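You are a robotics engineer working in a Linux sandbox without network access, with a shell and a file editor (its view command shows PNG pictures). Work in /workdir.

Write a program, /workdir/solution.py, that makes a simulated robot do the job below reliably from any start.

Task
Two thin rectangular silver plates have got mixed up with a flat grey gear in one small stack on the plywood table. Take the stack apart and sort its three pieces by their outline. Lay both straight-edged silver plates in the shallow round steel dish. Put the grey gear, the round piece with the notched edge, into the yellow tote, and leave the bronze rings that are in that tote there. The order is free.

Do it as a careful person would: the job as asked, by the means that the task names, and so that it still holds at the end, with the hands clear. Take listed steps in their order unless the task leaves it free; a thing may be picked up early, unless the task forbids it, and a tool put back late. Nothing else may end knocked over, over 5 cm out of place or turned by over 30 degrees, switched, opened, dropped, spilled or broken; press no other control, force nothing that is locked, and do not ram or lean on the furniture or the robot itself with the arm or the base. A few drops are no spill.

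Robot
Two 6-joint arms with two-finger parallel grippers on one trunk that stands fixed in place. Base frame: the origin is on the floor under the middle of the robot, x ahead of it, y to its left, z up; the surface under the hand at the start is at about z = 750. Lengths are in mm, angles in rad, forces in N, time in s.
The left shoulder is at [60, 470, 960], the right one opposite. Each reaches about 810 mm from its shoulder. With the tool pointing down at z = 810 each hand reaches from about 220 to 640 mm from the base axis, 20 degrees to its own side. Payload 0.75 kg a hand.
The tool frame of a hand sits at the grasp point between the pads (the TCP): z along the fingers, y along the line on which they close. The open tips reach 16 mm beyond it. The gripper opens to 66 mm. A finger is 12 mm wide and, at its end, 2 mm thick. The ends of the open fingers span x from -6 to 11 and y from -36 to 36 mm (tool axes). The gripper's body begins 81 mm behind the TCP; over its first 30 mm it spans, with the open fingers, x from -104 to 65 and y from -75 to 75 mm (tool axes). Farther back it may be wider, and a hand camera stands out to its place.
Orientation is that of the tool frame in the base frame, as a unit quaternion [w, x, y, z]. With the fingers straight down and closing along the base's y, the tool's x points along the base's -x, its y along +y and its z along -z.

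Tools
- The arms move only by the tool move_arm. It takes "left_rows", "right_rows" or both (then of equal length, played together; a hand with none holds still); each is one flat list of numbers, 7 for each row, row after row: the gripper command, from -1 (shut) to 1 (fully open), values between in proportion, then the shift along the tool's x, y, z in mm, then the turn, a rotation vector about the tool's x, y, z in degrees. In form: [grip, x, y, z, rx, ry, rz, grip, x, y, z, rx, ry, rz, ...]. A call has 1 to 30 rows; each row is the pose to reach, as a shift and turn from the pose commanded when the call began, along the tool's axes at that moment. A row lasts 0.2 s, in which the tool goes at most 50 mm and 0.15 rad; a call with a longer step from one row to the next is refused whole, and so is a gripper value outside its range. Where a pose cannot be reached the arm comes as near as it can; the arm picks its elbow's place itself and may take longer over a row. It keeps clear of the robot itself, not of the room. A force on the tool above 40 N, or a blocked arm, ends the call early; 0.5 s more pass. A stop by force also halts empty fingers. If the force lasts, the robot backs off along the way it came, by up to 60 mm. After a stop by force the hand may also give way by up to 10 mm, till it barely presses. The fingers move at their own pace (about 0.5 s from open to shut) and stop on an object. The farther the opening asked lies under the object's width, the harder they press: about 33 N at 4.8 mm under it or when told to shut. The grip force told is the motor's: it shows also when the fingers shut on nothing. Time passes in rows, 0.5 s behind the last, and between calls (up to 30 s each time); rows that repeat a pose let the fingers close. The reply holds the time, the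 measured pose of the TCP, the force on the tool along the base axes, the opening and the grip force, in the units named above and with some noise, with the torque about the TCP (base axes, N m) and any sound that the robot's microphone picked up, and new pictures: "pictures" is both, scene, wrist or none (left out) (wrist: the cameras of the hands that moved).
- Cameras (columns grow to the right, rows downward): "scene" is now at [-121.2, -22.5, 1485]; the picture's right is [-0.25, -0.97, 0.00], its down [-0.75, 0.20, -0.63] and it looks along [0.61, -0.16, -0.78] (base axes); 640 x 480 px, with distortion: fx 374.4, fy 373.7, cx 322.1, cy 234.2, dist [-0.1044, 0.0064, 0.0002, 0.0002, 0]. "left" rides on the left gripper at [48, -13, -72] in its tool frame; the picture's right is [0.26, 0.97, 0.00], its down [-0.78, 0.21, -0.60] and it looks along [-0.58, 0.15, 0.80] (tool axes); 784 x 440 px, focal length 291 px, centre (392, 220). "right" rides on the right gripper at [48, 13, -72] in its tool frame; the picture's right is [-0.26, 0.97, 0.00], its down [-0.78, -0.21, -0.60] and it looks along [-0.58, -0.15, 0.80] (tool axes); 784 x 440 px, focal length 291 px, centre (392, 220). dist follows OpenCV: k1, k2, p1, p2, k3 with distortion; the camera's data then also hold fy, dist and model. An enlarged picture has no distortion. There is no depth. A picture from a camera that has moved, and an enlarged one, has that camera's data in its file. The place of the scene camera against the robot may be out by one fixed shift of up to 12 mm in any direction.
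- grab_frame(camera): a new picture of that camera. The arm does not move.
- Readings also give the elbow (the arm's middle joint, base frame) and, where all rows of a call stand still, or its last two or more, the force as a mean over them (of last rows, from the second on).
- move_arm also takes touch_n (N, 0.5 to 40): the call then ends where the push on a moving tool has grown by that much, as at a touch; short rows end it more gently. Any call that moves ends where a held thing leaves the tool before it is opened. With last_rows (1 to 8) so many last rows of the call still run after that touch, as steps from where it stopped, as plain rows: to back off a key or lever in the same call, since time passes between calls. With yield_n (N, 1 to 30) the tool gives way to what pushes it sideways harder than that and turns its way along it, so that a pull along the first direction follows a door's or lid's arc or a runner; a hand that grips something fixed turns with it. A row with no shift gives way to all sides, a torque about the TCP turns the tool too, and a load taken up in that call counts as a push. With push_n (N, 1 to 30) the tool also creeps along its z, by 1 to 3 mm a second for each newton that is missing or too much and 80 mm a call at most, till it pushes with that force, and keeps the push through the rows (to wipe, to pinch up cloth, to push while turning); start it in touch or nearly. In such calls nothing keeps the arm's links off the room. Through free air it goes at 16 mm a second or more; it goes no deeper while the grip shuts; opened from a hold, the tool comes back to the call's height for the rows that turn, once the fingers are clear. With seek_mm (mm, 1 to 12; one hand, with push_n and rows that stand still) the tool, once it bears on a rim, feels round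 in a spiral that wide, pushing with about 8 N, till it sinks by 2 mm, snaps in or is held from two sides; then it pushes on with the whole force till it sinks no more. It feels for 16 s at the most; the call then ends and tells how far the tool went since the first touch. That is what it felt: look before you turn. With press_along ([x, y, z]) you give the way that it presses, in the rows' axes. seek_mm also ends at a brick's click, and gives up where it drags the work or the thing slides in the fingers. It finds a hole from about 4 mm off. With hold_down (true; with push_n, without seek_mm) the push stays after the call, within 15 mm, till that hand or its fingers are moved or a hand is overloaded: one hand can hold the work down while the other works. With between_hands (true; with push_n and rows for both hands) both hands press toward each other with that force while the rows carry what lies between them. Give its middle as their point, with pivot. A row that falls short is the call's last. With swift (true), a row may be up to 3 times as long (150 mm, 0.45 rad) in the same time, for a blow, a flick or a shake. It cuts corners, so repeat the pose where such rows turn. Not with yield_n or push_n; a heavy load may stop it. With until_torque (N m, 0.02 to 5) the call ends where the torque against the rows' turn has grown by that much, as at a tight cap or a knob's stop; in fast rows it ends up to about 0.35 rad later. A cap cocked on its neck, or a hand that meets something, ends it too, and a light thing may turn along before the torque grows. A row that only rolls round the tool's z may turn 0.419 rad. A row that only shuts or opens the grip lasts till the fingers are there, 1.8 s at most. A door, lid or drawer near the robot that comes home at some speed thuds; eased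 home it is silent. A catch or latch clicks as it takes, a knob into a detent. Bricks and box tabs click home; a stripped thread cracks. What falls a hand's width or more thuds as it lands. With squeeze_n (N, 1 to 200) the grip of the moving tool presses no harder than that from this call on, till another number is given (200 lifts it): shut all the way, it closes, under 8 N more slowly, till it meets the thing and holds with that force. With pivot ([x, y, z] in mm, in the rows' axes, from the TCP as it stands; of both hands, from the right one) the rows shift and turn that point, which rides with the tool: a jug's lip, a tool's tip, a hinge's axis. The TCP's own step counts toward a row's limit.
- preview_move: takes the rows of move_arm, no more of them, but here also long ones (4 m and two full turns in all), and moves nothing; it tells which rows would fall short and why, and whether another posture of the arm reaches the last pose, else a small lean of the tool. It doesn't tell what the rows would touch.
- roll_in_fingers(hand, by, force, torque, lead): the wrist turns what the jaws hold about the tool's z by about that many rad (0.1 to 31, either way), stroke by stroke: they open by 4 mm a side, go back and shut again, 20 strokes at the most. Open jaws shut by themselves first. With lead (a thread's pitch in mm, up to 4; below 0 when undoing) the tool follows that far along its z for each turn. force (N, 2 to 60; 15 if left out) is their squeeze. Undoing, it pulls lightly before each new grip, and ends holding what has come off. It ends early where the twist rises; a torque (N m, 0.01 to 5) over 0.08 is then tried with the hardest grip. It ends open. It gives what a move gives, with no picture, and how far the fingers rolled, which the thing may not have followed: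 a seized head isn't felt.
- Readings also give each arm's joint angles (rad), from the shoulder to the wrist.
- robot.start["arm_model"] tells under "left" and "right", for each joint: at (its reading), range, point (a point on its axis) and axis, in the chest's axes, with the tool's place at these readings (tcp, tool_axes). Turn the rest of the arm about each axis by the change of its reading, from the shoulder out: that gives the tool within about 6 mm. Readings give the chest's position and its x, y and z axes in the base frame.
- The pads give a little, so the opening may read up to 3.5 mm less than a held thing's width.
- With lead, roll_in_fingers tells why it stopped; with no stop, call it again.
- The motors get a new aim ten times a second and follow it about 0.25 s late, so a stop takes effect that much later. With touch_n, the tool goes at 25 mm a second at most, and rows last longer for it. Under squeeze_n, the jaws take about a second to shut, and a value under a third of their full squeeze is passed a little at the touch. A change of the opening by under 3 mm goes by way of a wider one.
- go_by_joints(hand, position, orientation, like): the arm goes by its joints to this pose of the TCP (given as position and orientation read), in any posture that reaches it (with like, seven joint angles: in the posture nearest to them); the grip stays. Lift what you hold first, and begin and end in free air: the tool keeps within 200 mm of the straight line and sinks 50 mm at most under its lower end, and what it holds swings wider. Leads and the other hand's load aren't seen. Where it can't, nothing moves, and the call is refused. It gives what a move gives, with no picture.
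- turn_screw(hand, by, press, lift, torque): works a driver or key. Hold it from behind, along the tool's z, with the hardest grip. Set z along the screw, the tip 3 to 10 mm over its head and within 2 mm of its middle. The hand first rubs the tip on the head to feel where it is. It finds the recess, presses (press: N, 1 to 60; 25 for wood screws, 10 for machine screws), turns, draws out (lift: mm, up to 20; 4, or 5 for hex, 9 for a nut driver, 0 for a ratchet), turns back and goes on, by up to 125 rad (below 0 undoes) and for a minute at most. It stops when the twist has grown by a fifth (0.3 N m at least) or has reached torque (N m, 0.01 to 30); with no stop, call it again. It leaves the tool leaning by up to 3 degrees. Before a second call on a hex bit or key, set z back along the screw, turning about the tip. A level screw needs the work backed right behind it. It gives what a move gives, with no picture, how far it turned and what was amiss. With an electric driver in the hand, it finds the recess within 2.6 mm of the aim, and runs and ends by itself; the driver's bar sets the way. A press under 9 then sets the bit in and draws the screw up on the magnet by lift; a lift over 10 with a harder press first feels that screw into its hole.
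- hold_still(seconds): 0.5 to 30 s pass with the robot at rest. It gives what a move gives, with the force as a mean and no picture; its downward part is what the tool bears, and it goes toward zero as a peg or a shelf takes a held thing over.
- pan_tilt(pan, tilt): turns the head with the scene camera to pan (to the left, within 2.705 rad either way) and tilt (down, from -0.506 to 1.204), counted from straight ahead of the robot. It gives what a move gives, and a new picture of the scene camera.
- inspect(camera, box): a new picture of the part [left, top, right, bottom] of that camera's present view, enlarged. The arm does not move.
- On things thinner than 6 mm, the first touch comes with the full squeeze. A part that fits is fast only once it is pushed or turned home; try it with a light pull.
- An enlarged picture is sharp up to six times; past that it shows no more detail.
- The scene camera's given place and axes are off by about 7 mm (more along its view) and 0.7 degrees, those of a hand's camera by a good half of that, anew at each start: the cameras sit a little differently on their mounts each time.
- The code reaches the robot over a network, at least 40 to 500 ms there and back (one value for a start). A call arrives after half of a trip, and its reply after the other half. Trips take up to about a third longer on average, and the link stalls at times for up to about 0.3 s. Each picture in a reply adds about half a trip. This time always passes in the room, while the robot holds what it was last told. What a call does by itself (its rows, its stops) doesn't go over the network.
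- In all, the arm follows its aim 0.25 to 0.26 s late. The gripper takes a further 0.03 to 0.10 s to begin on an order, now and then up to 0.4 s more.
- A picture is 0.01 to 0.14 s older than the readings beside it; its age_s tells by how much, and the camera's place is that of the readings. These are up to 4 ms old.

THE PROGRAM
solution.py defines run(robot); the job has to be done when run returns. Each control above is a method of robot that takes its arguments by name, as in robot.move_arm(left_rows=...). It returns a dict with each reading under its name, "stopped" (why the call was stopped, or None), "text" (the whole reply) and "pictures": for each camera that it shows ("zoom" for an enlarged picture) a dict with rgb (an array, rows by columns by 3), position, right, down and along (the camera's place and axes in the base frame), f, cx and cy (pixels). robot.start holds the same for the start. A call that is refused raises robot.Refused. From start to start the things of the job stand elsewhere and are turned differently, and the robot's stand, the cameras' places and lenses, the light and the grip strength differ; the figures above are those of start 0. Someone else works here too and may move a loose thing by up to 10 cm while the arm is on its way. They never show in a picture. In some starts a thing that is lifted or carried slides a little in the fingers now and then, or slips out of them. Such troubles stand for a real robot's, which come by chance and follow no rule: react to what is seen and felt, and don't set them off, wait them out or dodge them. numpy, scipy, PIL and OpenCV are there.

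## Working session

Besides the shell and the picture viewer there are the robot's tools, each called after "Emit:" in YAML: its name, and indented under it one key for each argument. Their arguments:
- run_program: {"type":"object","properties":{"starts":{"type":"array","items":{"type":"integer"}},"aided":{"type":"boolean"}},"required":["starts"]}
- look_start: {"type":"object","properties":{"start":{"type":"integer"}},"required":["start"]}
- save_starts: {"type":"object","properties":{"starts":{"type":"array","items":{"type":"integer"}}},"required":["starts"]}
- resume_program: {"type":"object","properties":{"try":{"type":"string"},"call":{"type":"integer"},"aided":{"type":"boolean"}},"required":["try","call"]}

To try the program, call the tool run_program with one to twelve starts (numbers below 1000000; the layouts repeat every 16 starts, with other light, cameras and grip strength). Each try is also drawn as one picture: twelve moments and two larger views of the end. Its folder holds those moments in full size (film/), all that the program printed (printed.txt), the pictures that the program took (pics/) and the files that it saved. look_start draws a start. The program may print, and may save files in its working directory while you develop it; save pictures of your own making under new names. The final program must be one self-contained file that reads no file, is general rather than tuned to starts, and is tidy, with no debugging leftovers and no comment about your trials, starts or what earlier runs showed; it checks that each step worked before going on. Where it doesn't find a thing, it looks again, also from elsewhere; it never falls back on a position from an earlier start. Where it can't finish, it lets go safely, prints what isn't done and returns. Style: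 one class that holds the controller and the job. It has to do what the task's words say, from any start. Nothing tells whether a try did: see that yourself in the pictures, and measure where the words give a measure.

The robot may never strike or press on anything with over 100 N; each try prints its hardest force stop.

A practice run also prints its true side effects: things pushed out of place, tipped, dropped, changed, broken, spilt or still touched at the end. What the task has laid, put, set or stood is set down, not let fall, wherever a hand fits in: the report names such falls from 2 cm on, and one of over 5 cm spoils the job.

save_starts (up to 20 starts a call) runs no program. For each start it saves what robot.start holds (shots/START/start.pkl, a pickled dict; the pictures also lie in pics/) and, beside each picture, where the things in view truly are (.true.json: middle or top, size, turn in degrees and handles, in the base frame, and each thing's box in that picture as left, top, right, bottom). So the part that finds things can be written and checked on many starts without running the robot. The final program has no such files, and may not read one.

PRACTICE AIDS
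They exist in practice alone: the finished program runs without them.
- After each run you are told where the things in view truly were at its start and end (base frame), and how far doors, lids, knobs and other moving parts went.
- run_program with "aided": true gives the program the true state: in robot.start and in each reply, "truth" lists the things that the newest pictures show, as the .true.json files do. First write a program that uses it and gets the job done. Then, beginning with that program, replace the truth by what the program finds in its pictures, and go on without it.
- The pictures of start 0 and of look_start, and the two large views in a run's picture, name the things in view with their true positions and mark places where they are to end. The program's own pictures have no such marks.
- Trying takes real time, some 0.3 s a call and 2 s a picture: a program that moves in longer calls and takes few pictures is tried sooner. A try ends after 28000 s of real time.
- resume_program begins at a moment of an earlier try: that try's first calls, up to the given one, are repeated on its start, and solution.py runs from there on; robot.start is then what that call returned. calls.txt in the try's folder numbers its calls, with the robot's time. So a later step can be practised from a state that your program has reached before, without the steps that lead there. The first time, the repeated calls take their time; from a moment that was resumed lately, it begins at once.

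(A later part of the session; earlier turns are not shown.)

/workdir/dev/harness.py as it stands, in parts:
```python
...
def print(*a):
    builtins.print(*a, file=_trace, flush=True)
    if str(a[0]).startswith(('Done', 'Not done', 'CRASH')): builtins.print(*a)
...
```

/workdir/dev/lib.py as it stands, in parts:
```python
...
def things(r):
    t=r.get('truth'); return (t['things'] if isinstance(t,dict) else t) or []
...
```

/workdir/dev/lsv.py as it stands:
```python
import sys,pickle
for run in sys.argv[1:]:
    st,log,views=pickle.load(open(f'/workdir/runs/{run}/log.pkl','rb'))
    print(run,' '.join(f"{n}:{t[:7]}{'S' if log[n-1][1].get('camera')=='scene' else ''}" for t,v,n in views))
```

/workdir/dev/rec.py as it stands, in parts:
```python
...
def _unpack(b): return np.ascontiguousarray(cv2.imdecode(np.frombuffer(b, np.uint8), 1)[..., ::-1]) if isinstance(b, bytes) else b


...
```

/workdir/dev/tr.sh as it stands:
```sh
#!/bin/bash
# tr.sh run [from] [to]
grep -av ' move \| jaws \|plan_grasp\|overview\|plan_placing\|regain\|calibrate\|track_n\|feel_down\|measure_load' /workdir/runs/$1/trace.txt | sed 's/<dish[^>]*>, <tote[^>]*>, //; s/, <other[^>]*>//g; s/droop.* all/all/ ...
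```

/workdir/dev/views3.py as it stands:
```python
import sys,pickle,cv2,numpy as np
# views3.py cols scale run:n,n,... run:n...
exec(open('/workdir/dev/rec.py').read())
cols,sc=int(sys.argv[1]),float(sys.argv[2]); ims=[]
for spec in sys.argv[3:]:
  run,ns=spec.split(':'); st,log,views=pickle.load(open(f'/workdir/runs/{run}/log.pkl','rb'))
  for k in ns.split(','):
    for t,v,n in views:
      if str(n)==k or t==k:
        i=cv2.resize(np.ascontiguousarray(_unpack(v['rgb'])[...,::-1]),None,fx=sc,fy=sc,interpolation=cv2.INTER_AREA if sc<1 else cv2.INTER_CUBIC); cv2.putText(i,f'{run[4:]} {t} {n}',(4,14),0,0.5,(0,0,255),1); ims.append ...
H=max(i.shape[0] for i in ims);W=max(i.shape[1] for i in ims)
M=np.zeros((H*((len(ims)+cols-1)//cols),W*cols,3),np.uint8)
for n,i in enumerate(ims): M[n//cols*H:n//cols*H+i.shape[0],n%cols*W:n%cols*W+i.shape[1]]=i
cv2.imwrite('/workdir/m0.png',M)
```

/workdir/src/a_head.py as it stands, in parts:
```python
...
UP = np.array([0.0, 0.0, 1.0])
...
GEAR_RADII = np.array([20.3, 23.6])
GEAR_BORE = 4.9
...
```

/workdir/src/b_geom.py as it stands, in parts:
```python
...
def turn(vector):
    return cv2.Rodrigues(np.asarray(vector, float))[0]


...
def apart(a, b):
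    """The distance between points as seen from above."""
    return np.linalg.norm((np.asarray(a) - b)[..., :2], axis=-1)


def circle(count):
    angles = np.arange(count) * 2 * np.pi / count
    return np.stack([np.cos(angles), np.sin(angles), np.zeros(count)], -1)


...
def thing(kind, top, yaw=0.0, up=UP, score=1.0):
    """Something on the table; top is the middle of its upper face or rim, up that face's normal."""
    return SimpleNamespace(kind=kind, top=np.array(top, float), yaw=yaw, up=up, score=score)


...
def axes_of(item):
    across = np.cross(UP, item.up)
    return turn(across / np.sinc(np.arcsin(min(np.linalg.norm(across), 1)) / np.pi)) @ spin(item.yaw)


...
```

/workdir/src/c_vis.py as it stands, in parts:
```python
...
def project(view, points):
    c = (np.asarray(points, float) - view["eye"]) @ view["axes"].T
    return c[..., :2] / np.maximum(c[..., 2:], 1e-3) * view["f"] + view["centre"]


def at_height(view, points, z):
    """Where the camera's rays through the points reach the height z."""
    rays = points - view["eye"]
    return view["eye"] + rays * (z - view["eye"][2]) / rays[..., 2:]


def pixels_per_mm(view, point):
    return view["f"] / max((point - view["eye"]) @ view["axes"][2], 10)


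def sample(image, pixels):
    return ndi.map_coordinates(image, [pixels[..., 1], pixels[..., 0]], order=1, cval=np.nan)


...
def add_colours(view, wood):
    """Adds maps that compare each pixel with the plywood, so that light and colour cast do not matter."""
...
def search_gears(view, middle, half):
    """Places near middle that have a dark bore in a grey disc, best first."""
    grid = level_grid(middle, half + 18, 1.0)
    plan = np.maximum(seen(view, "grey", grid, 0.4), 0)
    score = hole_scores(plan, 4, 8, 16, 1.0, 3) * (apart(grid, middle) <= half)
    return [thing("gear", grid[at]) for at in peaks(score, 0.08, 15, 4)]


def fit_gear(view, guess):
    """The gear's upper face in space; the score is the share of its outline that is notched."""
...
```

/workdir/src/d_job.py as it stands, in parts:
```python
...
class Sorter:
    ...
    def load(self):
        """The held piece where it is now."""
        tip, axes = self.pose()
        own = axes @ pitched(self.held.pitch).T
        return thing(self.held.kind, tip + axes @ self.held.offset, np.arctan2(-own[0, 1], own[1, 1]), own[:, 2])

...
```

```bash
cd /workdir; W=200 dev/tr.sh 014_start2 | awk '/DROP gear/{f=1} f' | head -24; echo; W=200 dev/tr.sh 014_start6 | awk '/DROP gear/{f=1} f' | grep -v 'sight_piece \[<plate' | head -30;  echo; W=200 dev/tr.sh 014_start12 | awk '/DROP gear/{f=1} f' | grep -v 'sight_piece \[<plate'| head -30
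```

```text
DROP gear want -33 #56 [([526.0, -45.0, 768.0], 22, 6.0)] [[576.0, -73.0, 775.0]]
Trying again: the gear slipped out of the fingers
 101.2 #66 survey [] -> None [<plate [466.6 226.5 771.5] y123 t0 s1.00>, <plate [357.5 63.8 764. ] y-0 t0 s1.00>] rings 5 laid [0, 0]
 109.8 #68 sight_piece [<plate [334. 50. 764.] y-0 t0 s1.00>, True] -> <plate [340.9 53. 753. ] y2 t0 s1.00> all [<plate [443.1 214.9 771.5] y123 t0 s1.00>, <plate [340.9 53. 753. ] y2 t0 s1.00>]
 113.2 #70 sight_piece [<plate [340.9 53. 753. ] y2 t0 s1.00>, False] -> <plate [342. 52.6 753.2] y2 t0 s1.00> all [<plate [443.1 214.9 771.5] y123 t0 s1.00>, <plate [342. 52.6 753.2] y2 t0 s1.00>]
 115.3 #72 sight_piece [<plate [342. 52.6 753.2] y2 t0 s1.00>, False] -> <plate [342. 52.7 753.3] y2 t0 s1.00> all [<plate [443.1 214.9 771.5] y123 t0 s1.00>, <plate [342. 52.7 753.3] y2 t0 s1.00>]
DROP plate want 14 #83 [([443.0, 213.0, 766.0], 0, -56.0), ([408.0, 141.0, 752.0], 180, -60.0)] [[448.0, 232.0, 771.0]]
Trying again: the plate slipped out of the fingers
 144.7 #93 survey [] -> None [<plate [466.6 226.5 771.5] y123 t0 s1.00>, <plate [426.7 153. 764. ] y120 t0 s0.96>] rings 5 laid [0, 0]
 152.3 #95 sight_piece [<plate [443.1 214.9 771.5] y123 t0 s1.00>, True] -> <plate [445.7 215.6 766.9] y126 t0 s0.96> all [<plate [402.1 140.7 764. ] y120 t0 s0.96>, <plate [445.7 215.6 766.9] y126 t0
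 156.4 #98 sight_piece [<plate [445.7 215.6 766.9] y126 t0 s0.96>, False] -> <plate [446.5 211.4 766.8] y126 t0 s0.94> all [<plate [402.1 140.7 764. ] y120 t0 s0.96>, <plate [446.5 211.4 766.8] y126 t
 158.9 #100 sight_piece [<plate [446.5 211.4 766.8] y126 t0 s0.94>, False] -> <plate [446.2 211.6 766.8] y126 t0 s0.96> all [<plate [402.1 140.7 764. ] y120 t0 s0.96>, <plate [446.2 211.6 766.8] y126 
 171.9 #109 look_into [<dish [449.7 235.2 792. ] y1 t0 s0.86>] -> 3.1 <dish [450.3 232.1 792. ] y2 t0 s0.86>[] rings 5
 175.2 #111 look_into [<dish [450.3 232.1 792. ] y2 t0 s0.86>] -> 0.6 <dish [449.7 232.1 792. ] y1 t0 s0.86>[] rings 5
 189.8 #121 look_into [<dish [449.7 232.1 792. ] y1 t0 s0.86>] -> 1.1 <dish [450.7 232.4 792. ] y1 t0 s0.86>[<plate [431.2 220.9 768.7] y126 t4 s0.95>] rings 5
 195.7 #128 survey [] -> None [<plate [452.5 234.3 771.5] y124 t0 s1.00>, <plate [426.7 153. 764. ] y120 t0 s0.94>] rings 5 laid [1, 0]
 203.9 #130 sight_piece [<plate [402.1 140.7 764. ] y120 t0 s0.94>, True] -> <plate [411. 141.7 755.1] y122 t0 s0.85> all [<plate [430.4 221.3 771.5] y124 t0 s1.00>, <plate [411. 141.7 755.1] y122 t0 
 207.1 #133 sight_piece [<plate [411. 141.7 755.1] y122 t0 s0.85>, False] -> <plate [413.3 135.9 753.4] y122 t0 s0.95> all [<plate [420.1 221.7 771.5] y121 t0 s1.00>, <plate [413.3 135.9 753.4] y122 t
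 211.0 #135 sight_piece [<plate [413.3 135.9 753.4] y122 t0 s0.95>, False] -> <plate [410.4 138.3 752.9] y122 t0 s0.93> all [<plate [420.1 221.7 771.5] y121 t0 s1.00>, <plate [410.4 138.3 752.9] y122 
 213.8 #137 sight_piece [<plate [410.4 138.3 752.9] y122 t0 s0.93>, False] -> <plate [409.7 139.8 754. ] y122 t0 s0.86> all [<plate [420.1 221.7 771.5] y121 t0 s1.00>, <plate [409.7 139.8 754. ] y122 
 228.2 #146 look_into [<dish [444.9 232.8 792. ] y2 t0 s0.86>] -> 10.7 <dish [455.6 232.3 792. ] y2 t0 s0.86>[<plate [430.9 220.9 771.5] y121 t0 s1.00>] rings 5
 233.8 #150 look_into [<dish [455.6 232.3 792. ] y2 t0 s0.86>] -> 0.5 <dish [456.1 232.1 792. ] y4 t0 s0.86>[<plate [431.8 219.9 771.5] y123 t0 s1.00>] rings 5
 237.7 #152 look_into [<dish [456.1 232.1 792. ] y4 t0 s0.86>] -> 0.6 <dish [455.6 232.5 792. ] y4 t0 s0.86>[<plate [431.4 220.2 771.5] y123 t0 s1.00>] rings 5
 249.3 #159 look_into [<dish [455.6 232.5 792. ] y4 t0 s0.86>] -> 1.3 <dish [456.7 231.7 792. ] y6 t0 s0.86>[<plate [474.1 241.9 769.3] y123 t3 s0.99>, <plate [433.4 218.4 768.3] y126 t3 s0.81>] rings

DROP gear want -36 #55 [([414.0, -184.0, 767.0], 20, 12.0)] [[442.0, -244.0, 775.0]]
Trying again: the gear slipped out of the fingers
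 98.6 #65 survey [] -> None [<plate [438.2 108. 771.5] y159 t0 s1.00>, <plate [331.7 -41.3 764. ] y0 t0 s1.00>] rings 5 laid [0, 0]
DROP plate want -5 #82 [([445.0, 100.0, 766.0], 180, -21.0), ([400.0, 38.0, 794.0], 0, -14.0)] [[440.0, 95.0, 771.0]]
Trying again: the plate slipped out of the fingers
 141.5 #91 survey [] -> None [<plate [438.2 108. 771.5] y159 t0 s1.00>, <plate [415.6 47.6 771.5] y166 t0 s0.92>] rings 5 laid [0, 0]
 166.1 #107 look_into [<dish [440.8 92.8 792. ] y-2 t0 s0.77>] -> 10.7 <dish [432.2 86.4 792. ] y-3 t0 s0.77>[<plate [411.3 30.8 771.5] y166 t0 s0.92>] rings 5
 169.7 #109 look_into [<dish [432.2 86.4 792. ] y-3 t0 s0.77>] -> 10.5 <dish [440.8 92.5 792. ] y-3 t0 s0.77>[<plate [420.3 36.8 771.5] y167 t0 s0.92>] rings 5
 183.3 #118 look_into [<dish [440.8 92.5 792. ] y-3 t0 s0.77>] -> 0.9 <dish [439.9 92.3 792. ] y-3 t0 s0.77>[<plate [419.2 36.6 771.5] y167 t0 s0.92>, <plate [437.3 95.3 767.8] y168 t1 s0.83>, <plate 
 189.0 #124 survey [] -> None [<plate [430.8 105.8 771.5] y164 t0 s1.00>, <plate [415.9 47.6 771.5] y166 t0 s0.92>] rings 5 laid [1, 0]
 213.8 #138 look_into [<dish [434.8 93.5 792. ] y-1 t0 s0.77>] -> 5.7 <dish [440.2 91.7 792. ] y-1 t0 s0.77>[<plate [434.1 94.5 771.5] y164 t0 s1.00>] rings 5
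 217.1 #140 look_into [<dish [440.2 91.7 792. ] y-1 t0 s0.77>] -> 0.4 <dish [440.6 91.6 792. ] y-0 t0 s0.77>[<plate [434.4 94.3 771.5] y164 t0 s1.00>] rings 5
 229.9 #148 look_into [<dish [440.6 91.6 792. ] y-0 t0 s0.77>] -> 1.1 <dish [439.6 92.1 792. ] y-1 t0 s0.77>[<plate [433.5 94.8 771.5] y164 t0 s1.00>] rings 5
 235.6 #154 survey [] -> None [<plate [433.3 103.3 771.5] y161 t0 s1.00>, <gear [ 422. -176. 762.] y0 t0 s0.49>] rings 5 laid [1, 0]
 243.5 #156 sight_piece [<gear [ 424.1 -182.1 762. ] y0 t0 s0.49>, True] -> <gear [ 414.4 -179.2 774.8] y0 t21 s0.43> all [<plate [435.3 96.9 771.5] y161 t0 s1.00>, <gear [ 414.4 -179.2 774.8] y0 t21 
Trying again: the gear is not where it was
 257.7 #166 survey [] -> None [<plate [433.3 103.3 771.5] y161 t0 s1.00>] rings 5 laid [1, 0]
 294.4 #181 search [] -> None 
 300.6 #183 sight_piece [<gear [ 414.7 -179.2 771.6] y0 t18 s0.72>, True] -> <gear [ 415. -180.4 775.3] y0 t21 s0.36> all [<plate [441.1 94.7 775.3] y164 t3 s0.65>, <gear [ 415. -180.4 775.3] y0 t21 s
 304.9 #186 sight_piece [<gear [ 415. -180.4 775.3] y0 t21 s0.36>, False] -> <gear [ 415.4 -179.9 774.5] y0 t21 s0.38> all [<plate [441.1 94.7 775.3] y164 t3 s0.65>, <gear [ 415.4 -179.9 774.5] y0 t21
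Trying again: the gear is not where it was
 318.2 #195 survey [] -> None [<plate [433.3 103.3 771.5] y161 t0 s1.00>] rings 5 laid [1, 0]
 355.3 #210 search [] -> None 
 361.4 #212 sight_piece [<gear [ 414.5 -179.5 771.5] y0 t18 s0.73>, True] -> <gear [ 414.5 -179. 772.5] y0 t17 s0.56> all [<plate [442.5 95.4 775.5] y164 t3 s0.65>, <gear [ 414.5 -179. 772.5] y0 t17 s
 365.1 #215 sight_piece [<gear [ 414.5 -179. 772.5] y0 t17 s0.56>, False] -> <gear [ 414.7 -179.1 773.2] y0 t17 s0.47> all [<plate [442.5 95.4 775.5] y164 t3 s0.65>, <gear [ 414.7 -179.1 773.2] y0 t17
 369.0 #217 sight_piece [<gear [ 414.7 -179.1 773.2] y0 t17 s0.47>, False] -> <gear [ 415. -179.6 774.8] y0 t21 s0.39> all [<plate [442.5 95.4 775.5] y164 t3 s0.65>, <gear [ 415. -179.6 774.8] y0 t21 
 372.4 #219 sight_piece [<gear [ 415. -179.6 774.8] y0 t21 s0.39>, False] -> <gear [ 415. -179.1 773.5] y0 t19 s0.46> all [<plate [442.5 95.4 775.5] y164 t3 s0.65>, <gear [ 415. -179.1 773.5] y0 t19 s
Trying again: the gear is not where it was
 385.6 #228 survey [] -> None [<plate [433.3 103.3 771.5] y161 t0 s1.00>] rings 5 laid [1, 0]
 420.2 #243 search [] -> None 

DROP gear want -34 #115 [([333.0, 50.0, 761.0], 0, 3.0)] [[452.0, -123.0, 775.0]]
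Trying again: the gear slipped out of the fingers
 201.5 #126 survey [] -> None [<gear [333.3 35.8 764. ] y0 t0 s0.84>, <plate [404.3 72.7 764. ] y160 t0 s1.00>] rings 6 laid [0, 0]
 210.8 #128 sight_piece [<gear [335.1 49.2 764. ] y0 t0 s0.84>, True] -> <gear [333.9 52. 764.8] y0 t0 s0.87> all [<plate [405.4 88.9 764. ] y160 t0 s1.00>, <gear [333.9 52. 764.8] y0 t0 s0.87>, <plat
 214.9 #130 sight_piece [<gear [333.9 52. 764.8] y0 t0 s0.87>, False] -> <gear [336.2 49.4 765.5] y0 t0 s0.91> all [<plate [405.4 88.9 764. ] y160 t0 s1.00>, <plate [340.4 52.4 753.9] y178 t0 s0.70>, 
 217.3 #132 sight_piece [<gear [336.2 49.4 765.5] y0 t0 s0.91>, False] -> <gear [334.1 49.2 764.6] y0 t0 s0.92> all [<plate [405.4 88.9 764. ] y160 t0 s1.00>, <gear [334.1 49.2 764.6] y0 t0 s0.92>, <p
 220.2 #134 sight_piece [<gear [334.1 49.2 764.6] y0 t0 s0.92>, False] -> <gear [335. 49.2 765. ] y0 t0 s0.84> all [<plate [405.4 88.9 764. ] y160 t0 s1.00>, <gear [335. 49.2 765. ] y0 t0 s0.84>, <pla
 222.5 #136 sight_piece [<gear [335. 49.2 765. ] y0 t0 s0.84>, False] -> <gear [335.1 49.3 764.9] y0 t0 s0.86> all [<plate [405.4 88.9 764. ] y160 t0 s1.00>, <gear [335.1 49.3 764.9] y0 t0 s0.86>, <pl
Trying again: the gear slipped out of the fingers
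 249.3 #153 survey [] -> None [<plate [332.6 35.6 764. ] y0 t0 s1.00>, <plate [404.3 72.7 764. ] y160 t0 s1.00>] rings 6 laid [0, 0]
 278.8 #168 look_into [<dish [514.8 133.7 792. ] y-1 t0 s0.85>] -> 2.3 <dish [517. 133.1 792. ] y-0 t0 s0.85>[] rings 6
 282.0 #170 look_into [<dish [517. 133.1 792. ] y-0 t0 s0.85>] -> 0.2 <dish [517. 132.9 792. ] y1 t0 s0.85>[] rings 6
 296.9 #180 look_into [<dish [517. 132.9 792. ] y1 t0 s0.85>] -> 0.8 <dish [516.7 133.6 792. ] y2 t0 s0.85>[<plate [512.8 113.4 764.1] y164 t2 s0.88>] rings 6
 304.4 #188 survey [] -> None [<plate [507.3 108.7 771.5] y164 t0 s1.00>, <plate [404.3 72.7 764. ] y160 t0 s1.00>] rings 6 laid [1, 0]
 333.8 #204 look_into [<dish [516.1 129.5 792. ] y-0 t0 s0.86>] -> 4.3 <dish [516.5 133.8 792. ] y-0 t0 s0.86>[<plate [508.2 112. 771.5] y164 t0 s1.00>] rings 6
 337.4 #206 look_into [<dish [516.5 133.8 792. ] y-0 t0 s0.86>] -> 0.4 <dish [516.7 133.4 792. ] y1 t0 s0.86>[<plate [508.7 111.4 771.5] y165 t0 s1.00>] rings 6
 351.6 #215 look_into [<dish [516.7 133.4 792. ] y1 t0 s0.86>] -> 1.7 <dish [516.7 135. 792. ] y2 t0 s0.86>[<plate [522.7 156.5 764.6] y166 t1 s0.88>, <plate [512.3 110.1 765.5] y167 t0 s0.80>] rings 
 357.5 #221 survey [] -> None [<plate [507.8 104.8 771.5] y168 t0 s1.00>, <plate [516.7 150.8 771.5] y166 t0 s0.95>, <plate [497.5 155.1 771.5] y164 t0 s0.59>] rings 6 laid [2, 0]
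 405.8 #239 search [] -> None 
Trying again: the plate is not where it was
 425.5 #252 survey [] -> None [<plate [507.9 104.8 771.5] y168 t0 s1.00>, <plate [516.7 150.8 771.5] y166 t0 s0.93>] rings 6 laid [2, 0]
 449.4 #262 search [] -> None 
Trying again: the plate is not where it was
 477.9 #280 survey [] -> None [<plate [507.9 104.8 771.5] y168 t0 s1.00>, <plate [516.7 150.8 771.5] y166 t0 s0.93>] rings 6 laid [2, 0]
 554.7 #309 search [] -> None 
 561.0 #311 sight_piece [<gear [440.1 -47.9 777.9] y0 t18 s0.48>, True] -> <gear [441.3 -49.3 776.7] y0 t18 s0.39> all [<plate [518.1 165.7 771.5] y166 t0 s0.93>, <plate [536.9 117.3 773.5] y166 t14 s
 565.0 #314 sight_piece [<gear [441.3 -49.3 776.7] y0 t18 s0.39>, False] -> <gear [441.9 -49.5 775.3] y0 t19 s0.36> all [<plate [518.1 165.7 771.5] y166 t0 s0.93>, <plate [536.9 117.3 773.5] y166 t14 
Trying again: the gear is not where it was
 580.1 #323 survey [] -> None [<plate [507.9 104.8 771.5] y168 t0 s1.00>, <plate [516.7 150.8 771.5] y166 t0 s0.93>] rings 6 laid [2, 0]
 630.6 #341 search [] -> None 
```

```bash
cd /workdir; python3 dev/lsv.py 014_start2 014_start6 014_start12 | tr ' ' '\n' | awk -F: '/^014/{printf "\n%s ",$0;next} $1>155 && $1<345{printf "%s ",$0}' | cut -c1-1200; echo; W=200 dev/tr.sh 014_start2 | tail -8
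```

```text
014_start2 159:look_in 162:overvieS 163:surveyS 164:surveyS 165:surveyS 167:search 169:search 171:search 173:search 175:search 177:search 180:search 183:search 185:search 187:search 189:search 191:search 193:search 195:search 197:search 199:search 202:search 204:search 206:search 208:search 210:search 212:search 214:search 216:search 218:search 220:search 222:search 224:search 
014_start6 156:sight_p 157:track_n 159:sight_p 163:overvieS 164:surveyS 165:surveyS 166:surveyS 168:search 170:search 172:search 174:search 176:search 178:search 181:search 183:sight_p 184:track_n 186:sight_p 188:sight_p 192:overvieS 193:surveyS 194:surveyS 195:surveyS 197:search 199:search 201:search 203:search 205:search 207:search 210:search 212:sight_p 213:track_n 215:sight_p 217:sight_p 219:sight_p 221:sight_p 225:overvieS 226:surveyS 227:surveyS 228:surveyS 230:search 232:search 234:search 236:search 238:search 240:search 243:search 246:sight_p 247:track_n 249:sight_p 251:sight_p 255:overvieS 256:surveyS 257:surveyS 258:surveyS 260:search 262:search 264:search 266:search 268:search 270:search 272:sight_p 276:overvieS 277:surveyS 278:surveyS 279:surveyS 281:search 283:search 285:search 287:search 289:search 291:search 294:search 297:search 299:search 301:search 304:search 306:search 309:search 311:search 313:search 315:search 318:search 320:search 323:search 325:search 328:search 330:search 332:search 334:search 336:search 338:search 341:sight_p 
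014_start12 157:sight_p 159:sight_p 164:measure 167:measure 168:look_in 170:look_in 180:look_in 184:overvieS 185:surveyS 186:surveyS 187:surveyS 188:surveyS 190:sight_p 191:track_n 193:sight_p 195:sight_p 200:measure 203:measure 204:look_in 206:look_in 215:look_in 218:overvieS 219:surveyS 220:surveyS 221:surveyS 223:search 225:search 227:search 229:search 231:search 234:search 237:search 239:search 241:sight_p 242:track_n 244:sight_p 246:sight_p 249:overvieS 250:surveyS 251:surveyS 252:surveyS 254:search 256:search 258:search 260:search 262:search 264:sight_p 265:track_n 267:sight_p 269:sight_p 271:sight_p 273:sight_p 277:overvieS 278:surveyS 279:surveyS 280:surveyS 282:search 284:search 286:search 288:search 290:search 293:search 296:search 298:search 300:search 302:search 304:search 306:search 309:search 311:sight_p 312:track_n 314:sight_p 316:sight_p 320:overvieS 321:surveyS 322:surveyS 323:surveyS 325:search 327:search 329:search 331:search 333:search 336:search 339:search 341:search 343:sight_p 344:track_n 

 213.8 #137 sight_piece [<plate [410.4 138.3 752.9] y122 t0 s0.93>, False] -> <plate [409.7 139.8 754. ] y122 t0 s0.86> all [<plate [420.1 221.7 771.5] y121 t0 s1.00>, <plate [409.7 139.8 754. ] y122 
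 228.2 #146 look_into [<dish [444.9 232.8 792. ] y2 t0 s0.86>] -> 10.7 <dish [455.6 232.3 792. ] y2 t0 s0.86>[<plate [430.9 220.9 771.5] y121 t0 s1.00>] rings 5
 233.8 #150 look_into [<dish [455.6 232.3 792. ] y2 t0 s0.86>] -> 0.5 <dish [456.1 232.1 792. ] y4 t0 s0.86>[<plate [431.8 219.9 771.5] y123 t0 s1.00>] rings 5
 237.7 #152 look_into [<dish [456.1 232.1 792. ] y4 t0 s0.86>] -> 0.6 <dish [455.6 232.5 792. ] y4 t0 s0.86>[<plate [431.4 220.2 771.5] y123 t0 s1.00>] rings 5
 249.3 #159 look_into [<dish [455.6 232.5 792. ] y4 t0 s0.86>] -> 1.3 <dish [456.7 231.7 792. ] y6 t0 s0.86>[<plate [474.1 241.9 769.3] y123 t3 s0.99>, <plate [433.4 218.4 768.3] y126 t3 s0.81>] rings
 255.8 #165 survey [] -> None [<plate [452.7 235.6 771.5] y124 t0 s0.98>, <plate [495.4 257.7 771.5] y121 t0 s0.94>] rings 5 laid [2, 0]
 386.5 #224 search [] -> None 
Not done: 1 gear not seen laid in the tote
```

```bash
cd /workdir; python3 dev/views3.py 3 0.8 014_start2:164,167,169 014_start6:181,183,188 014_start12:309,311,316
```

```text
(no output)
```

View /workdir/m0.png

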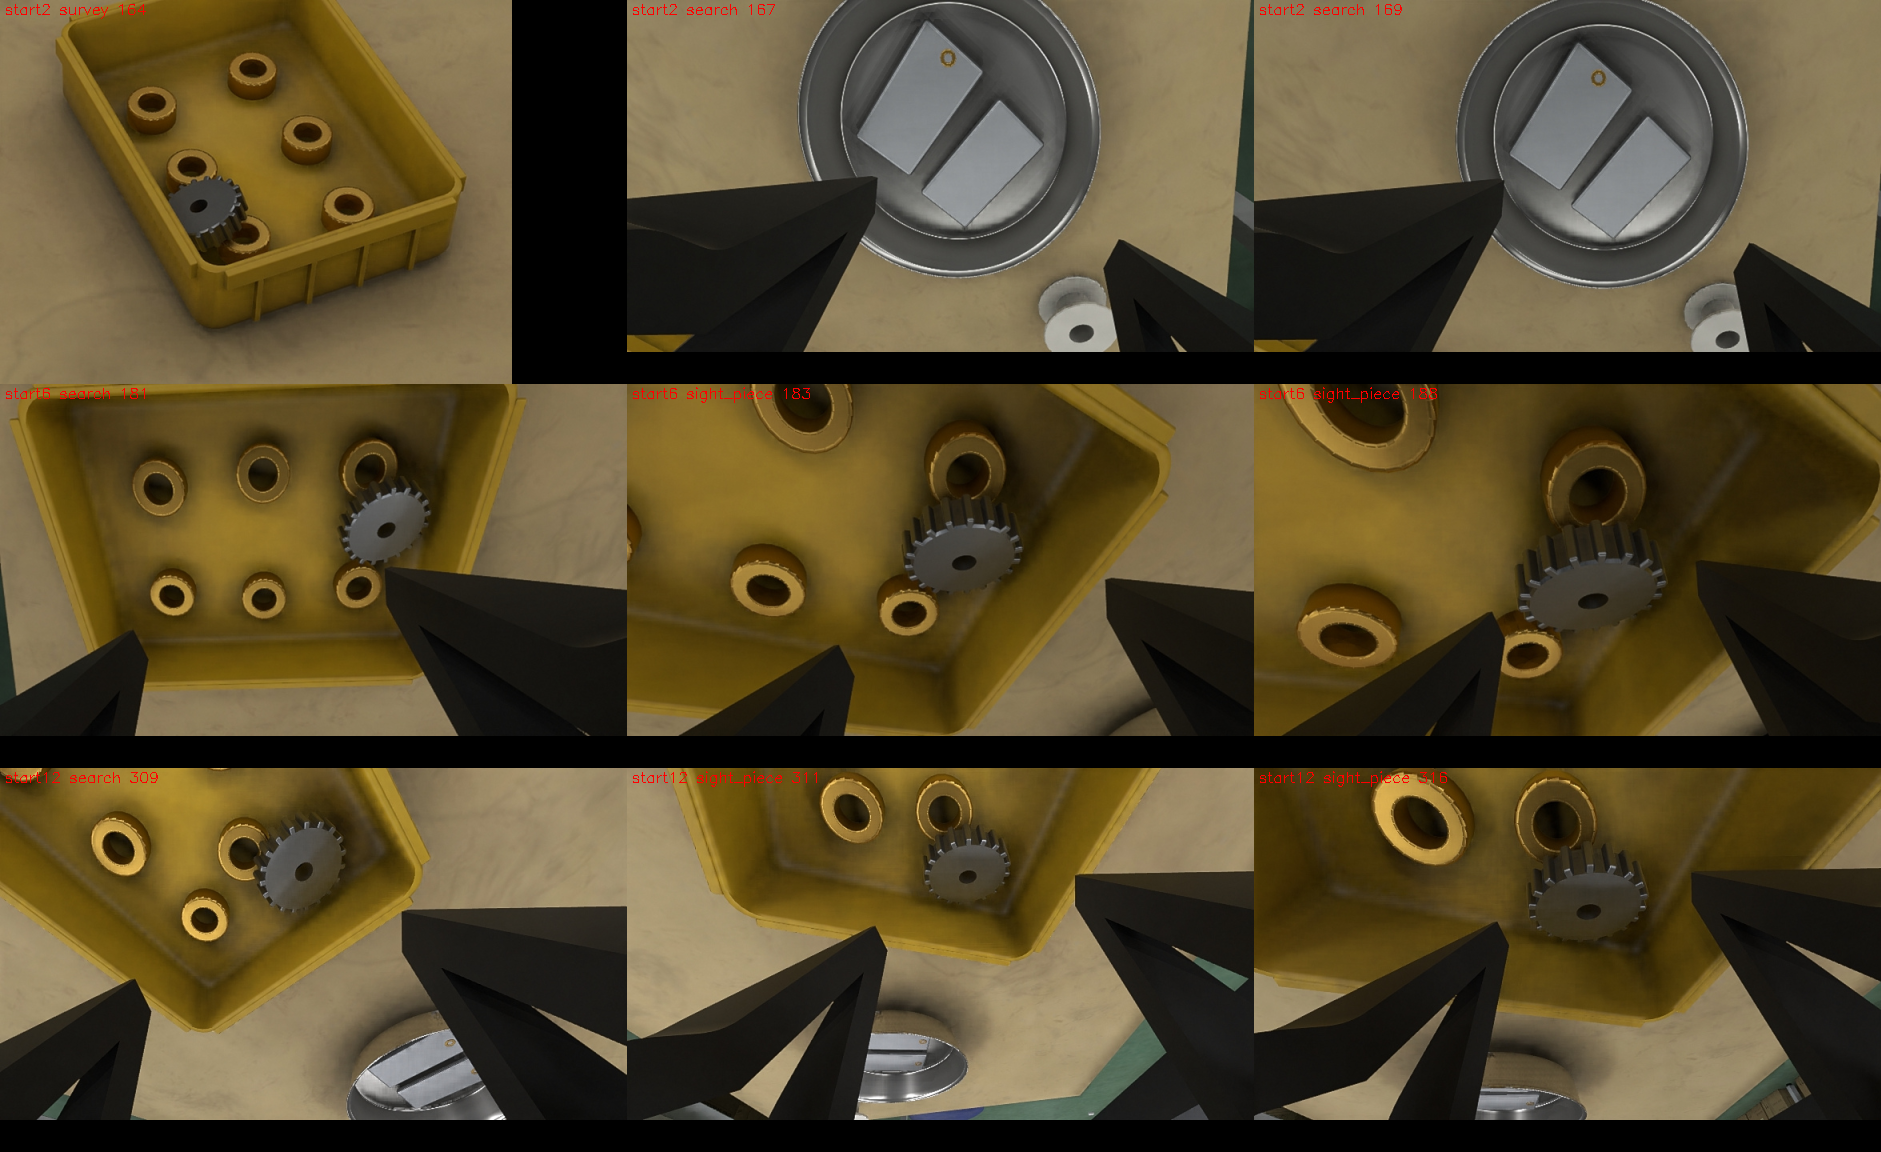

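```bash
cd /workdir; grep -a -B6 -A1 'gear slipped' runs/014_start12/trace.txt | tail -8 | cut -c1-200; python3 - <<'E'
import pickle
st,log,views=pickle.load(open('/workdir/runs/014_start12/log.pkl','rb'))
T=log[308][2]['truth']; T=T['things'] if isinstance(T,dict) else T
print([t for t in T if t['name']=='spur gear'])
for i in range(138,147): print(i+1,log[i][0],log[i][2].get('time'),log[i][2].get('right_position'),log[i][2].get('right_opening'),log[i][2].get('stopped'))
E
cat > dev/mkgear.py <<'E'
exec(open('/workdir/dev/lib.py').read())
data=[]
for run in sorted(os.path.basename(os.path.dirname(f)) for f in glob.glob('/workdir/runs/01[24]_*/log.pkl')):
    st,log,views=pickle.load(open(f'/workdir/runs/{run}/log.pkl','rb')); wood={}; seen_=[]
    for t,v,n in views:
        cam=log[n-1][1].get('camera'); T=things(log[n-1][2])
        g=[x for x in T if x['name']=='spur gear']; tote=[x for x in T if x['name']=='odd parts tote']
        if cam not in wood: wood[cam]=add_colours({**v,'rgb':_unpack(v['rgb'])},None)['wood']
        if not g or t not in('search','hand_pieces','sight_piece','survey'): continue
        g=g[0]; c=np.array(g['centre']); px=project(v,c); H,W=_unpack(v['rgb']).shape[:2]; r=30*pixels_per_mm(v,c)
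        if not (r<px[0]<W-r and r<px[1]<H-r) or r<28: continue
        key=np.r_[c,v['eye']]
        if any(np.abs(key-k).max()<12 for k in seen_): continue
        seen_.append(key); data.append((run,t,n,cam,v,wood[cam],g))
pickle.dump(data,open('/workdir/dev/gears.pkl','wb')); print(len(data))
import collections
print(collections.Counter((d[0][2:],tuple(d[6]['centre']),d[6]['tilt']) for d in data if 8<d[6]['tilt']<172))
E
python3 dev/mkgear.py
```

```text
 225.2 #137 move [[335.1  49.3 755.2], A, 5] -> None err [ 0.2 -1.5 -0.7] F [-2.7, -6.4, 3.9] o 66.0
 227.2 #138 jaws [0, 6] -> None o 47.4
 230.2 #139 move [[335.8  48.2 784.4], A, 5] -> None err [-1.9 -2.5 -9.9] F [0.4, 3.5, -9.2] o 47.4
 230.2 #140 measure_load [] -> None [ -3.3   0.  -10.3] 17
 230.2 #140 plan_placing [<tote [ 456.8 -121.8  800. ] y-16 t0 s1.21>] -> <plan c4.6 [463.4 -97.1 757.8] y-1 t22 room=2.54> 
 235.2 #141 move [[333.9  45.7 819.8], A, 6] -> None err [ 0.1 -1.2 -5.2] F [-0.2, 0.4, -9.6] o 47.4
Trying again: the gear slipped out of the fingers
 242.2 #144 regain [] -> None 
[{'name': 'spur gear', 'centre': [443.0, -51.0, 767.0], 'size': [48.0, 48.0, 12.0], 'yaw': 122.0, 'tilt': 160, 'foot_top_z': [751.0, 783.0]}]
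139 move_arm 230.2 [330.6, 46.0, 790.2] 47.4 None
140 inspect None None None None
141 move_arm 235.2 [330.7, 44.9, 830.3] 47.4 None
142 move_arm 238.8 [455.8, -94.7, 839.2] 0.0 stopped in row 16 (right hand): the held thing left the tool; the commanded pose is now the measured one
143 move_arm 241.4 [453.0, -96.4, 841.6] 6.1 None
144 go_by_joints 242.2 [450.6, -99.3, 841.0] 6.1 None
145 move_arm 244.4 [451.9, -98.5, 870.7] 6.1 None
146 move_arm 248.2 [247.0, -423.7, 1057.6] 65.7 None
147 pan_tilt 249.3 [247.0, -423.7, 1057.9] 65.7 None
268
Counter({('4_start6', (414.0, -184.0, 767.0), 20): 14, ('4_start12', (443.0, -51.0, 767.0), 160): 11, ('2_start3', (490.0, -23.0, 776.0), 61): 7, ('2_start7', (600.0, -182.0, 767.0), 18): 7, ('2_start2', (496.0, -73.0, 769.0), 155): 6, ('4_start2', (526.0, -45.0, 768.0), 22): 6, ('4_start3', (515.0, -32.0, 767.0), 162): 6, ('4_start8', (514.0, -90.0, 767.0), 20): 6, ('2_start4', (352.0, -72.0, 766.0), 163): 5, ('2_start6', (378.0, -174.0, 776.0), 90): 5, ('4_start7', (559.0, -167.0, 767.0), 163): 5, ('2_start8', (505.0, -85.0, 776.0), 90): 3})
```

```bash
cd /workdir; cat > dev/t14.py <<'E'
exec(open('/workdir/dev/lib.py').read())
if len(sys.argv)>2: exec(open(sys.argv[2]).read())
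import collections
data=pickle.load(open('/workdir/dev/gears.pkl','rb')); res=collections.defaultdict(list); t0=time.time()
for i,(run,t,n,cam,v,wood,g) in enumerate(data):
    tilt=min(g['tilt'],180-g['tilt']); c=np.array(g['centre'])
    if sys.argv[1]=='tilt' and not 8<tilt<50: continue
    if sys.argv[1]=='flat' and (tilt>8 or i%2): continue
    if sys.argv[1]=='steep' and tilt<50: continue
    v=add_colours({**v,'rgb':_unpack(v['rgb'])},wood)
    mid=np.r_[c[:2],762 if tilt>8 else c[2]+6]
    if cam=='scene': mid=at_height(v,c+6*UP,mid[2])
    if sample(v['hidden']*1.0,project(v,c[None]))[0]>0: continue
    fits=[f for f in (fit_gear(v,s) for s in search_gears(v,mid,45)) if f and apart(at_height(v,f.top-6*f.up,c[2]),c)<(25 if cam=='scene' else 14)]
    f=max(fits,key=lambda f:f.score,default=None)
    res[(run[2:],tuple(c),tilt) if tilt>8 else cam=='scene'].append(f"{n}{cam[0]}:"+(f"{f.score:.2f}/t{np.degrees(np.arccos(f.up[2])):.0f}/{(f.top-6*f.up-c)[2]:+.0f}" if f else 'none') if tilt>8 else (f.score,np.degrees(np.arccos(f.up[2])),(f.top-6*f.up-c)[2]) if f else (0,np.nan,np.nan))
for k,r in res.items():
    if isinstance(k,tuple): print(k[0],k[2],' '.join(r))
    else:
        r=np.array(r); print('scene' if k else 'hand',len(r),'score pct',np.round(100*np.percentile(r[:,0],[0,5,15,50,90])),'tilt',np.nanpercentile(r[:,1],[50,90,100]),'dz',np.nanpercentile(r[:,2],[0,10,50,90,100]))
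print('%.0f s'%(time.time()-t0))
E
python3 dev/t14.py tilt; python3 dev/t14.py flat
```

```text
2_start2 25 99s:0.17/t5/+17 167l:none 176r:0.29/t18/-26 182r:none 234r:none 238r:0.26/t15/+8
2_start4 17 98s:0.59/t17/+23 128r:0.65/t18/+6 131r:0.41/t19/-11 133r:0.29/t21/-11 135r:0.24/t7/-12
2_start7 18 201s:0.28/t4/+0 204r:0.38/t17/-21 207r:0.28/t10/-9 216r:0.33/t14/-12 218r:0.61/t17/+1
4_start12 20 150s:0.25/t7/-36 234r:none 264l:none 309r:0.51/t17/+5 311r:none 314r:none 316r:none 426r:none
4_start2 22 64s:none 180r:none 189l:0.23/t25/+16 202r:0.23/t23/+2 212r:none
4_start3 18 115s:0.35/t15/-63 145r:0.50/t18/+7 172r:0.59/t18/+7 175r:0.58/t17/+7 177r:0.40/t17/+6 179r:0.38/t18/+6
4_start6 20 63s:0.28/t19/-26 156r:0.35/t21/+3 159r:none 181r:0.70/t18/-1 188r:none 212r:0.47/t15/-8 215r:0.28/t6/-16 246r:0.33/t20/-20 249r:0.80/t18/-1 306r:0.81/t19/+0 330r:0.47/t21/-2 336r:0.47/t17/-3
4_start7 17 64s:0.48/t15/+25 224r:0.49/t17/-24 226r:0.47/t17/-16 229r:0.37/t23/-4 231r:0.35/t28/+2
4_start8 20 62s:0.35/t18/-6 179r:none 188r:0.59/t17/-2 191r:0.49/t11/-14 193r:0.46/t11/-12 195r:0.26/t12/-14
3 s
scene 16 score pct [ 0.  0.  0. 18. 61.] tilt [10.7 49.3 68.9] dz [-193.8 -105.3    5.1   29.9  139. ]
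hand 76 score pct [ 0.  0.  0. 64. 91.] tilt [ 1.2  4.1 29.7] dz [-2.5 -1.8  0.9  5.8 22.8]
7 s
```

```bash
cd /workdir; sed -i "s/        g=g\[0\]; c=np.array(g\['centre'\]);/        if g[0]['centre'][2]==761 and any(x['name']=='lot plate' and x['centre'][2]==769 for x in T): continue\n&/" dev/mkgear.py; python3 dev/mkgear.py | head -1; python3 dev/t14.py flat
cat > dev/g1.py <<'E'
def fit_gear(view, guess):
    """The gear's upper face in space; the score is the share of its outline that is notched."""
    x = np.r_[guess.top, np.cross(UP, guess.up)[:2]]
    ways = circle(152)
    sigma = max(0.15 * pixels_per_mm(view, guess.top), 0.8)
    rgb = cv2.GaussianBlur(view["rgb"].astype(np.float32), (0, 0), sigma)
    maps = [np.where(view["hidden"], np.nan, np.log(rgb[..., k] + 15)) for k in (0, 2)]

    def first_edges(x, ways, start, end):
        """Where rays that begin on the gear's face first leave it."""
        run = np.arange(start, end, np.copysign(0.1, end - start))
        rays = x[:3] + (ways[:, None] * run[:, None]) @ turn([x[3], x[4], 0]).T
        profile = np.array([sample(m, project(view, rays)) for m in maps])
        change = np.linalg.norm(np.gradient(ndi.uniform_filter1d(profile, 3, mode="nearest"), 0.1, axis=2), axis=0)
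        change = np.nan_to_num(change) * np.isfinite(np.cumsum(profile[0], 1))
        edge = (change == ndi.maximum_filter1d(change, 7)) & (change > np.maximum(THR, REL * change.max(1)[:, None]))
        return np.where(edge.any(1)[:, None], rays[np.arange(len(ways)), edge.argmax(1)], np.nan)

    def radii(x, points):
        axes = turn([x[3], x[4], 0])
        eye = {"eye": (view["eye"] - x[:3]) @ axes}
        return apart(at_height(eye, (points - x[:3]) @ axes, 0), 0)

    def misfit(x, rim, bore, rough):
        r = radii(x, rim)
        off = np.r_[r - (GEAR_RADII.mean() if rough else GEAR_RADII[(r > GEAR_RADII.mean()).astype(int)]), radii(x, bore) - GEAR_BORE]
        return np.r_[np.nan_to_num(off), x[3:] * 2]

    for start, end, tolerance in STAGES:
        rim, bore = first_edges(x, ways, start, end), first_edges(x, circle(30), 10, 0)
        x = least_squares(misfit, x, args=(rim, bore, tolerance > 1), loss="cauchy", f_scale=tolerance,
                          x_scale=[1, 1, 1, 0.02, 0.02]).x
    r = np.nan_to_num(radii(x, rim))
    outline = 1.0 * (np.abs(r - GEAR_RADII[1]) < 0.8) - 1.0 * (np.abs(r - GEAR_RADII[0]) < 0.8)
    notched = min(2 * np.abs(np.fft.rfft(outline))[12:30].max() / len(ways), 1)
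    return thing("gear", x[:3], 0.0, turn([x[3], x[4], 0]) @ UP, notched)
THR,REL=float(os.environ.get('THR',0.1)),float(os.environ.get('REL',0.25))
STAGES=eval(os.environ.get('ST','((10,32,2.0),(16.5,26.5,1.0),(16.5,26.5,0.3))'))
E
python3 dev/t14.py tilt dev/g1.py; python3 dev/t14.py flat dev/g1.py
```

```text
220
scene 10 score pct [19. 22. 31. 75. 89.] tilt [ 1.7 14.7 53.1] dz [-130.2 -109.8    2.1   23.    27. ]
hand 57 score pct [ 0.  0. 59. 79. 93.] tilt [1.1 3.2 6.1] dz [-2.5 -1.8  0.8  5.6  9.3]
6 s
2_start2 25 99s:none 167l:none 176r:0.23/t25/-6 182r:none 234r:none 238r:0.29/t51/-26
2_start4 17 98s:0.30/t17/+27 128r:0.53/t18/+6 131r:0.53/t18/+6 133r:0.53/t18/+5 135r:0.52/t18/+4
2_start7 18 201s:0.73/t16/+5 204r:0.66/t45/+2 207r:0.85/t18/+2 216r:0.75/t19/+2 218r:0.75/t20/+1
4_start12 20 150s:0.18/t30/-6 234r:none 264l:none 309r:0.52/t19/+5 311r:none 314r:none 316r:none 426r:none
4_start2 22 64s:none 180r:none 189l:0.17/t3/-33 202r:0.38/t25/+4 212r:none
4_start3 18 115s:0.35/t18/+17 145r:0.34/t18/+8 172r:0.39/t18/+8 175r:0.29/t19/+3 177r:0.36/t18/+7 179r:0.35/t18/+6
4_start6 20 63s:0.32/t166/-65 156r:0.58/t20/+2 159r:none 181r:0.63/t19/+0 188r:none 212r:0.52/t20/+2 215r:0.70/t20/+2 246r:0.85/t20/+2 249r:0.74/t19/-0 306r:0.40/t21/+2 330r:0.46/t22/+3 336r:0.50/t21/+1
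4_start7 17 64s:0.16/t8/-4 224r:0.56/t17/+7 226r:0.64/t16/+5 229r:0.71/t17/+4 231r:0.64/t17/+4
4_start8 20 62s:0.29/t8/-173 179r:none 188r:0.65/t19/-0 191r:0.55/t19/+2 193r:0.62/t19/+1 195r:0.59/t19/+1
4 s
scene 10 score pct [16. 16. 19. 53. 69.] tilt [26.6 60.1 60.4] dz [-244.1 -124.7   -1.2   22.2   24. ]
hand 57 score pct [ 0.  0. 51. 68. 92.] tilt [1.1 2.6 6.7] dz [-3.2 -2.4  0.2  5.7 11.4]
11 s
```

```bash
cd /workdir; cat > dev/t15.py <<'E'
exec(open('/workdir/dev/lib.py').read())
if os.environ.get('G'): exec(open(os.environ['G']).read())
data=pickle.load(open('/workdir/dev/gears.pkl','rb')); ims=[]
for spec in sys.argv[1:]:
  a,b=spec.split(':')
  for run,t,n,cam,v,wood,g in data:
    if run[2:]!=a or str(n) not in b.split(','): continue
    v=add_colours({**v,'rgb':_unpack(v['rgb'])},wood); c=np.array(g['centre']); px=project(v,c); r=48*pixels_per_mm(v,c); S=300
    A=np.array([[S/2/r,0,S/2-px[0]*S/2/r],[0,S/2/r,S/2-px[1]*S/2/r]]); P=lambda p:tuple(np.rint(A@np.r_[project(v,p),1]).astype(int))
    im=cv2.warpAffine(cv2.convertScaleAbs(v['rgb'][...,::-1],alpha=1.6),A,(S,S))
    mid=at_height(v,c+6*UP,762) if cam=='scene' else np.r_[c[:2],762]
    G=search_gears(v,mid,45)
    for s in G: cv2.circle(im,P(s.top),4,(0,0,255),1)
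    f=max([fit_gear(v,s) for s in G],key=lambda f:f.score,default=None)
    if f:
        for p in f.top+(circle(40)*23.6)@axes_of(f).T: cv2.circle(im,P(p),1,(0,255,0),-1)
    cv2.putText(im,f'{a}:{n} {f.score if f else 0:.2f}',(3,12),0,0.45,(255,255,255),1); ims.append(im)
ims+=[ims[0]*0]*(-len(ims)%5)
cv2.imwrite('/workdir/m0.png',np.vstack([np.hstack(ims[i:i+5]) for i in range(0,len(ims),5)]))
E
G=dev/g1.py python3 dev/t15.py 4_start12:150,234,264,311,314,426 4_start6:63,188 2_start2:99,167,176,182,234 4_start2:64,180,189,212 4_start3:175 4_start8:179,62
```

```text
(no output)
```

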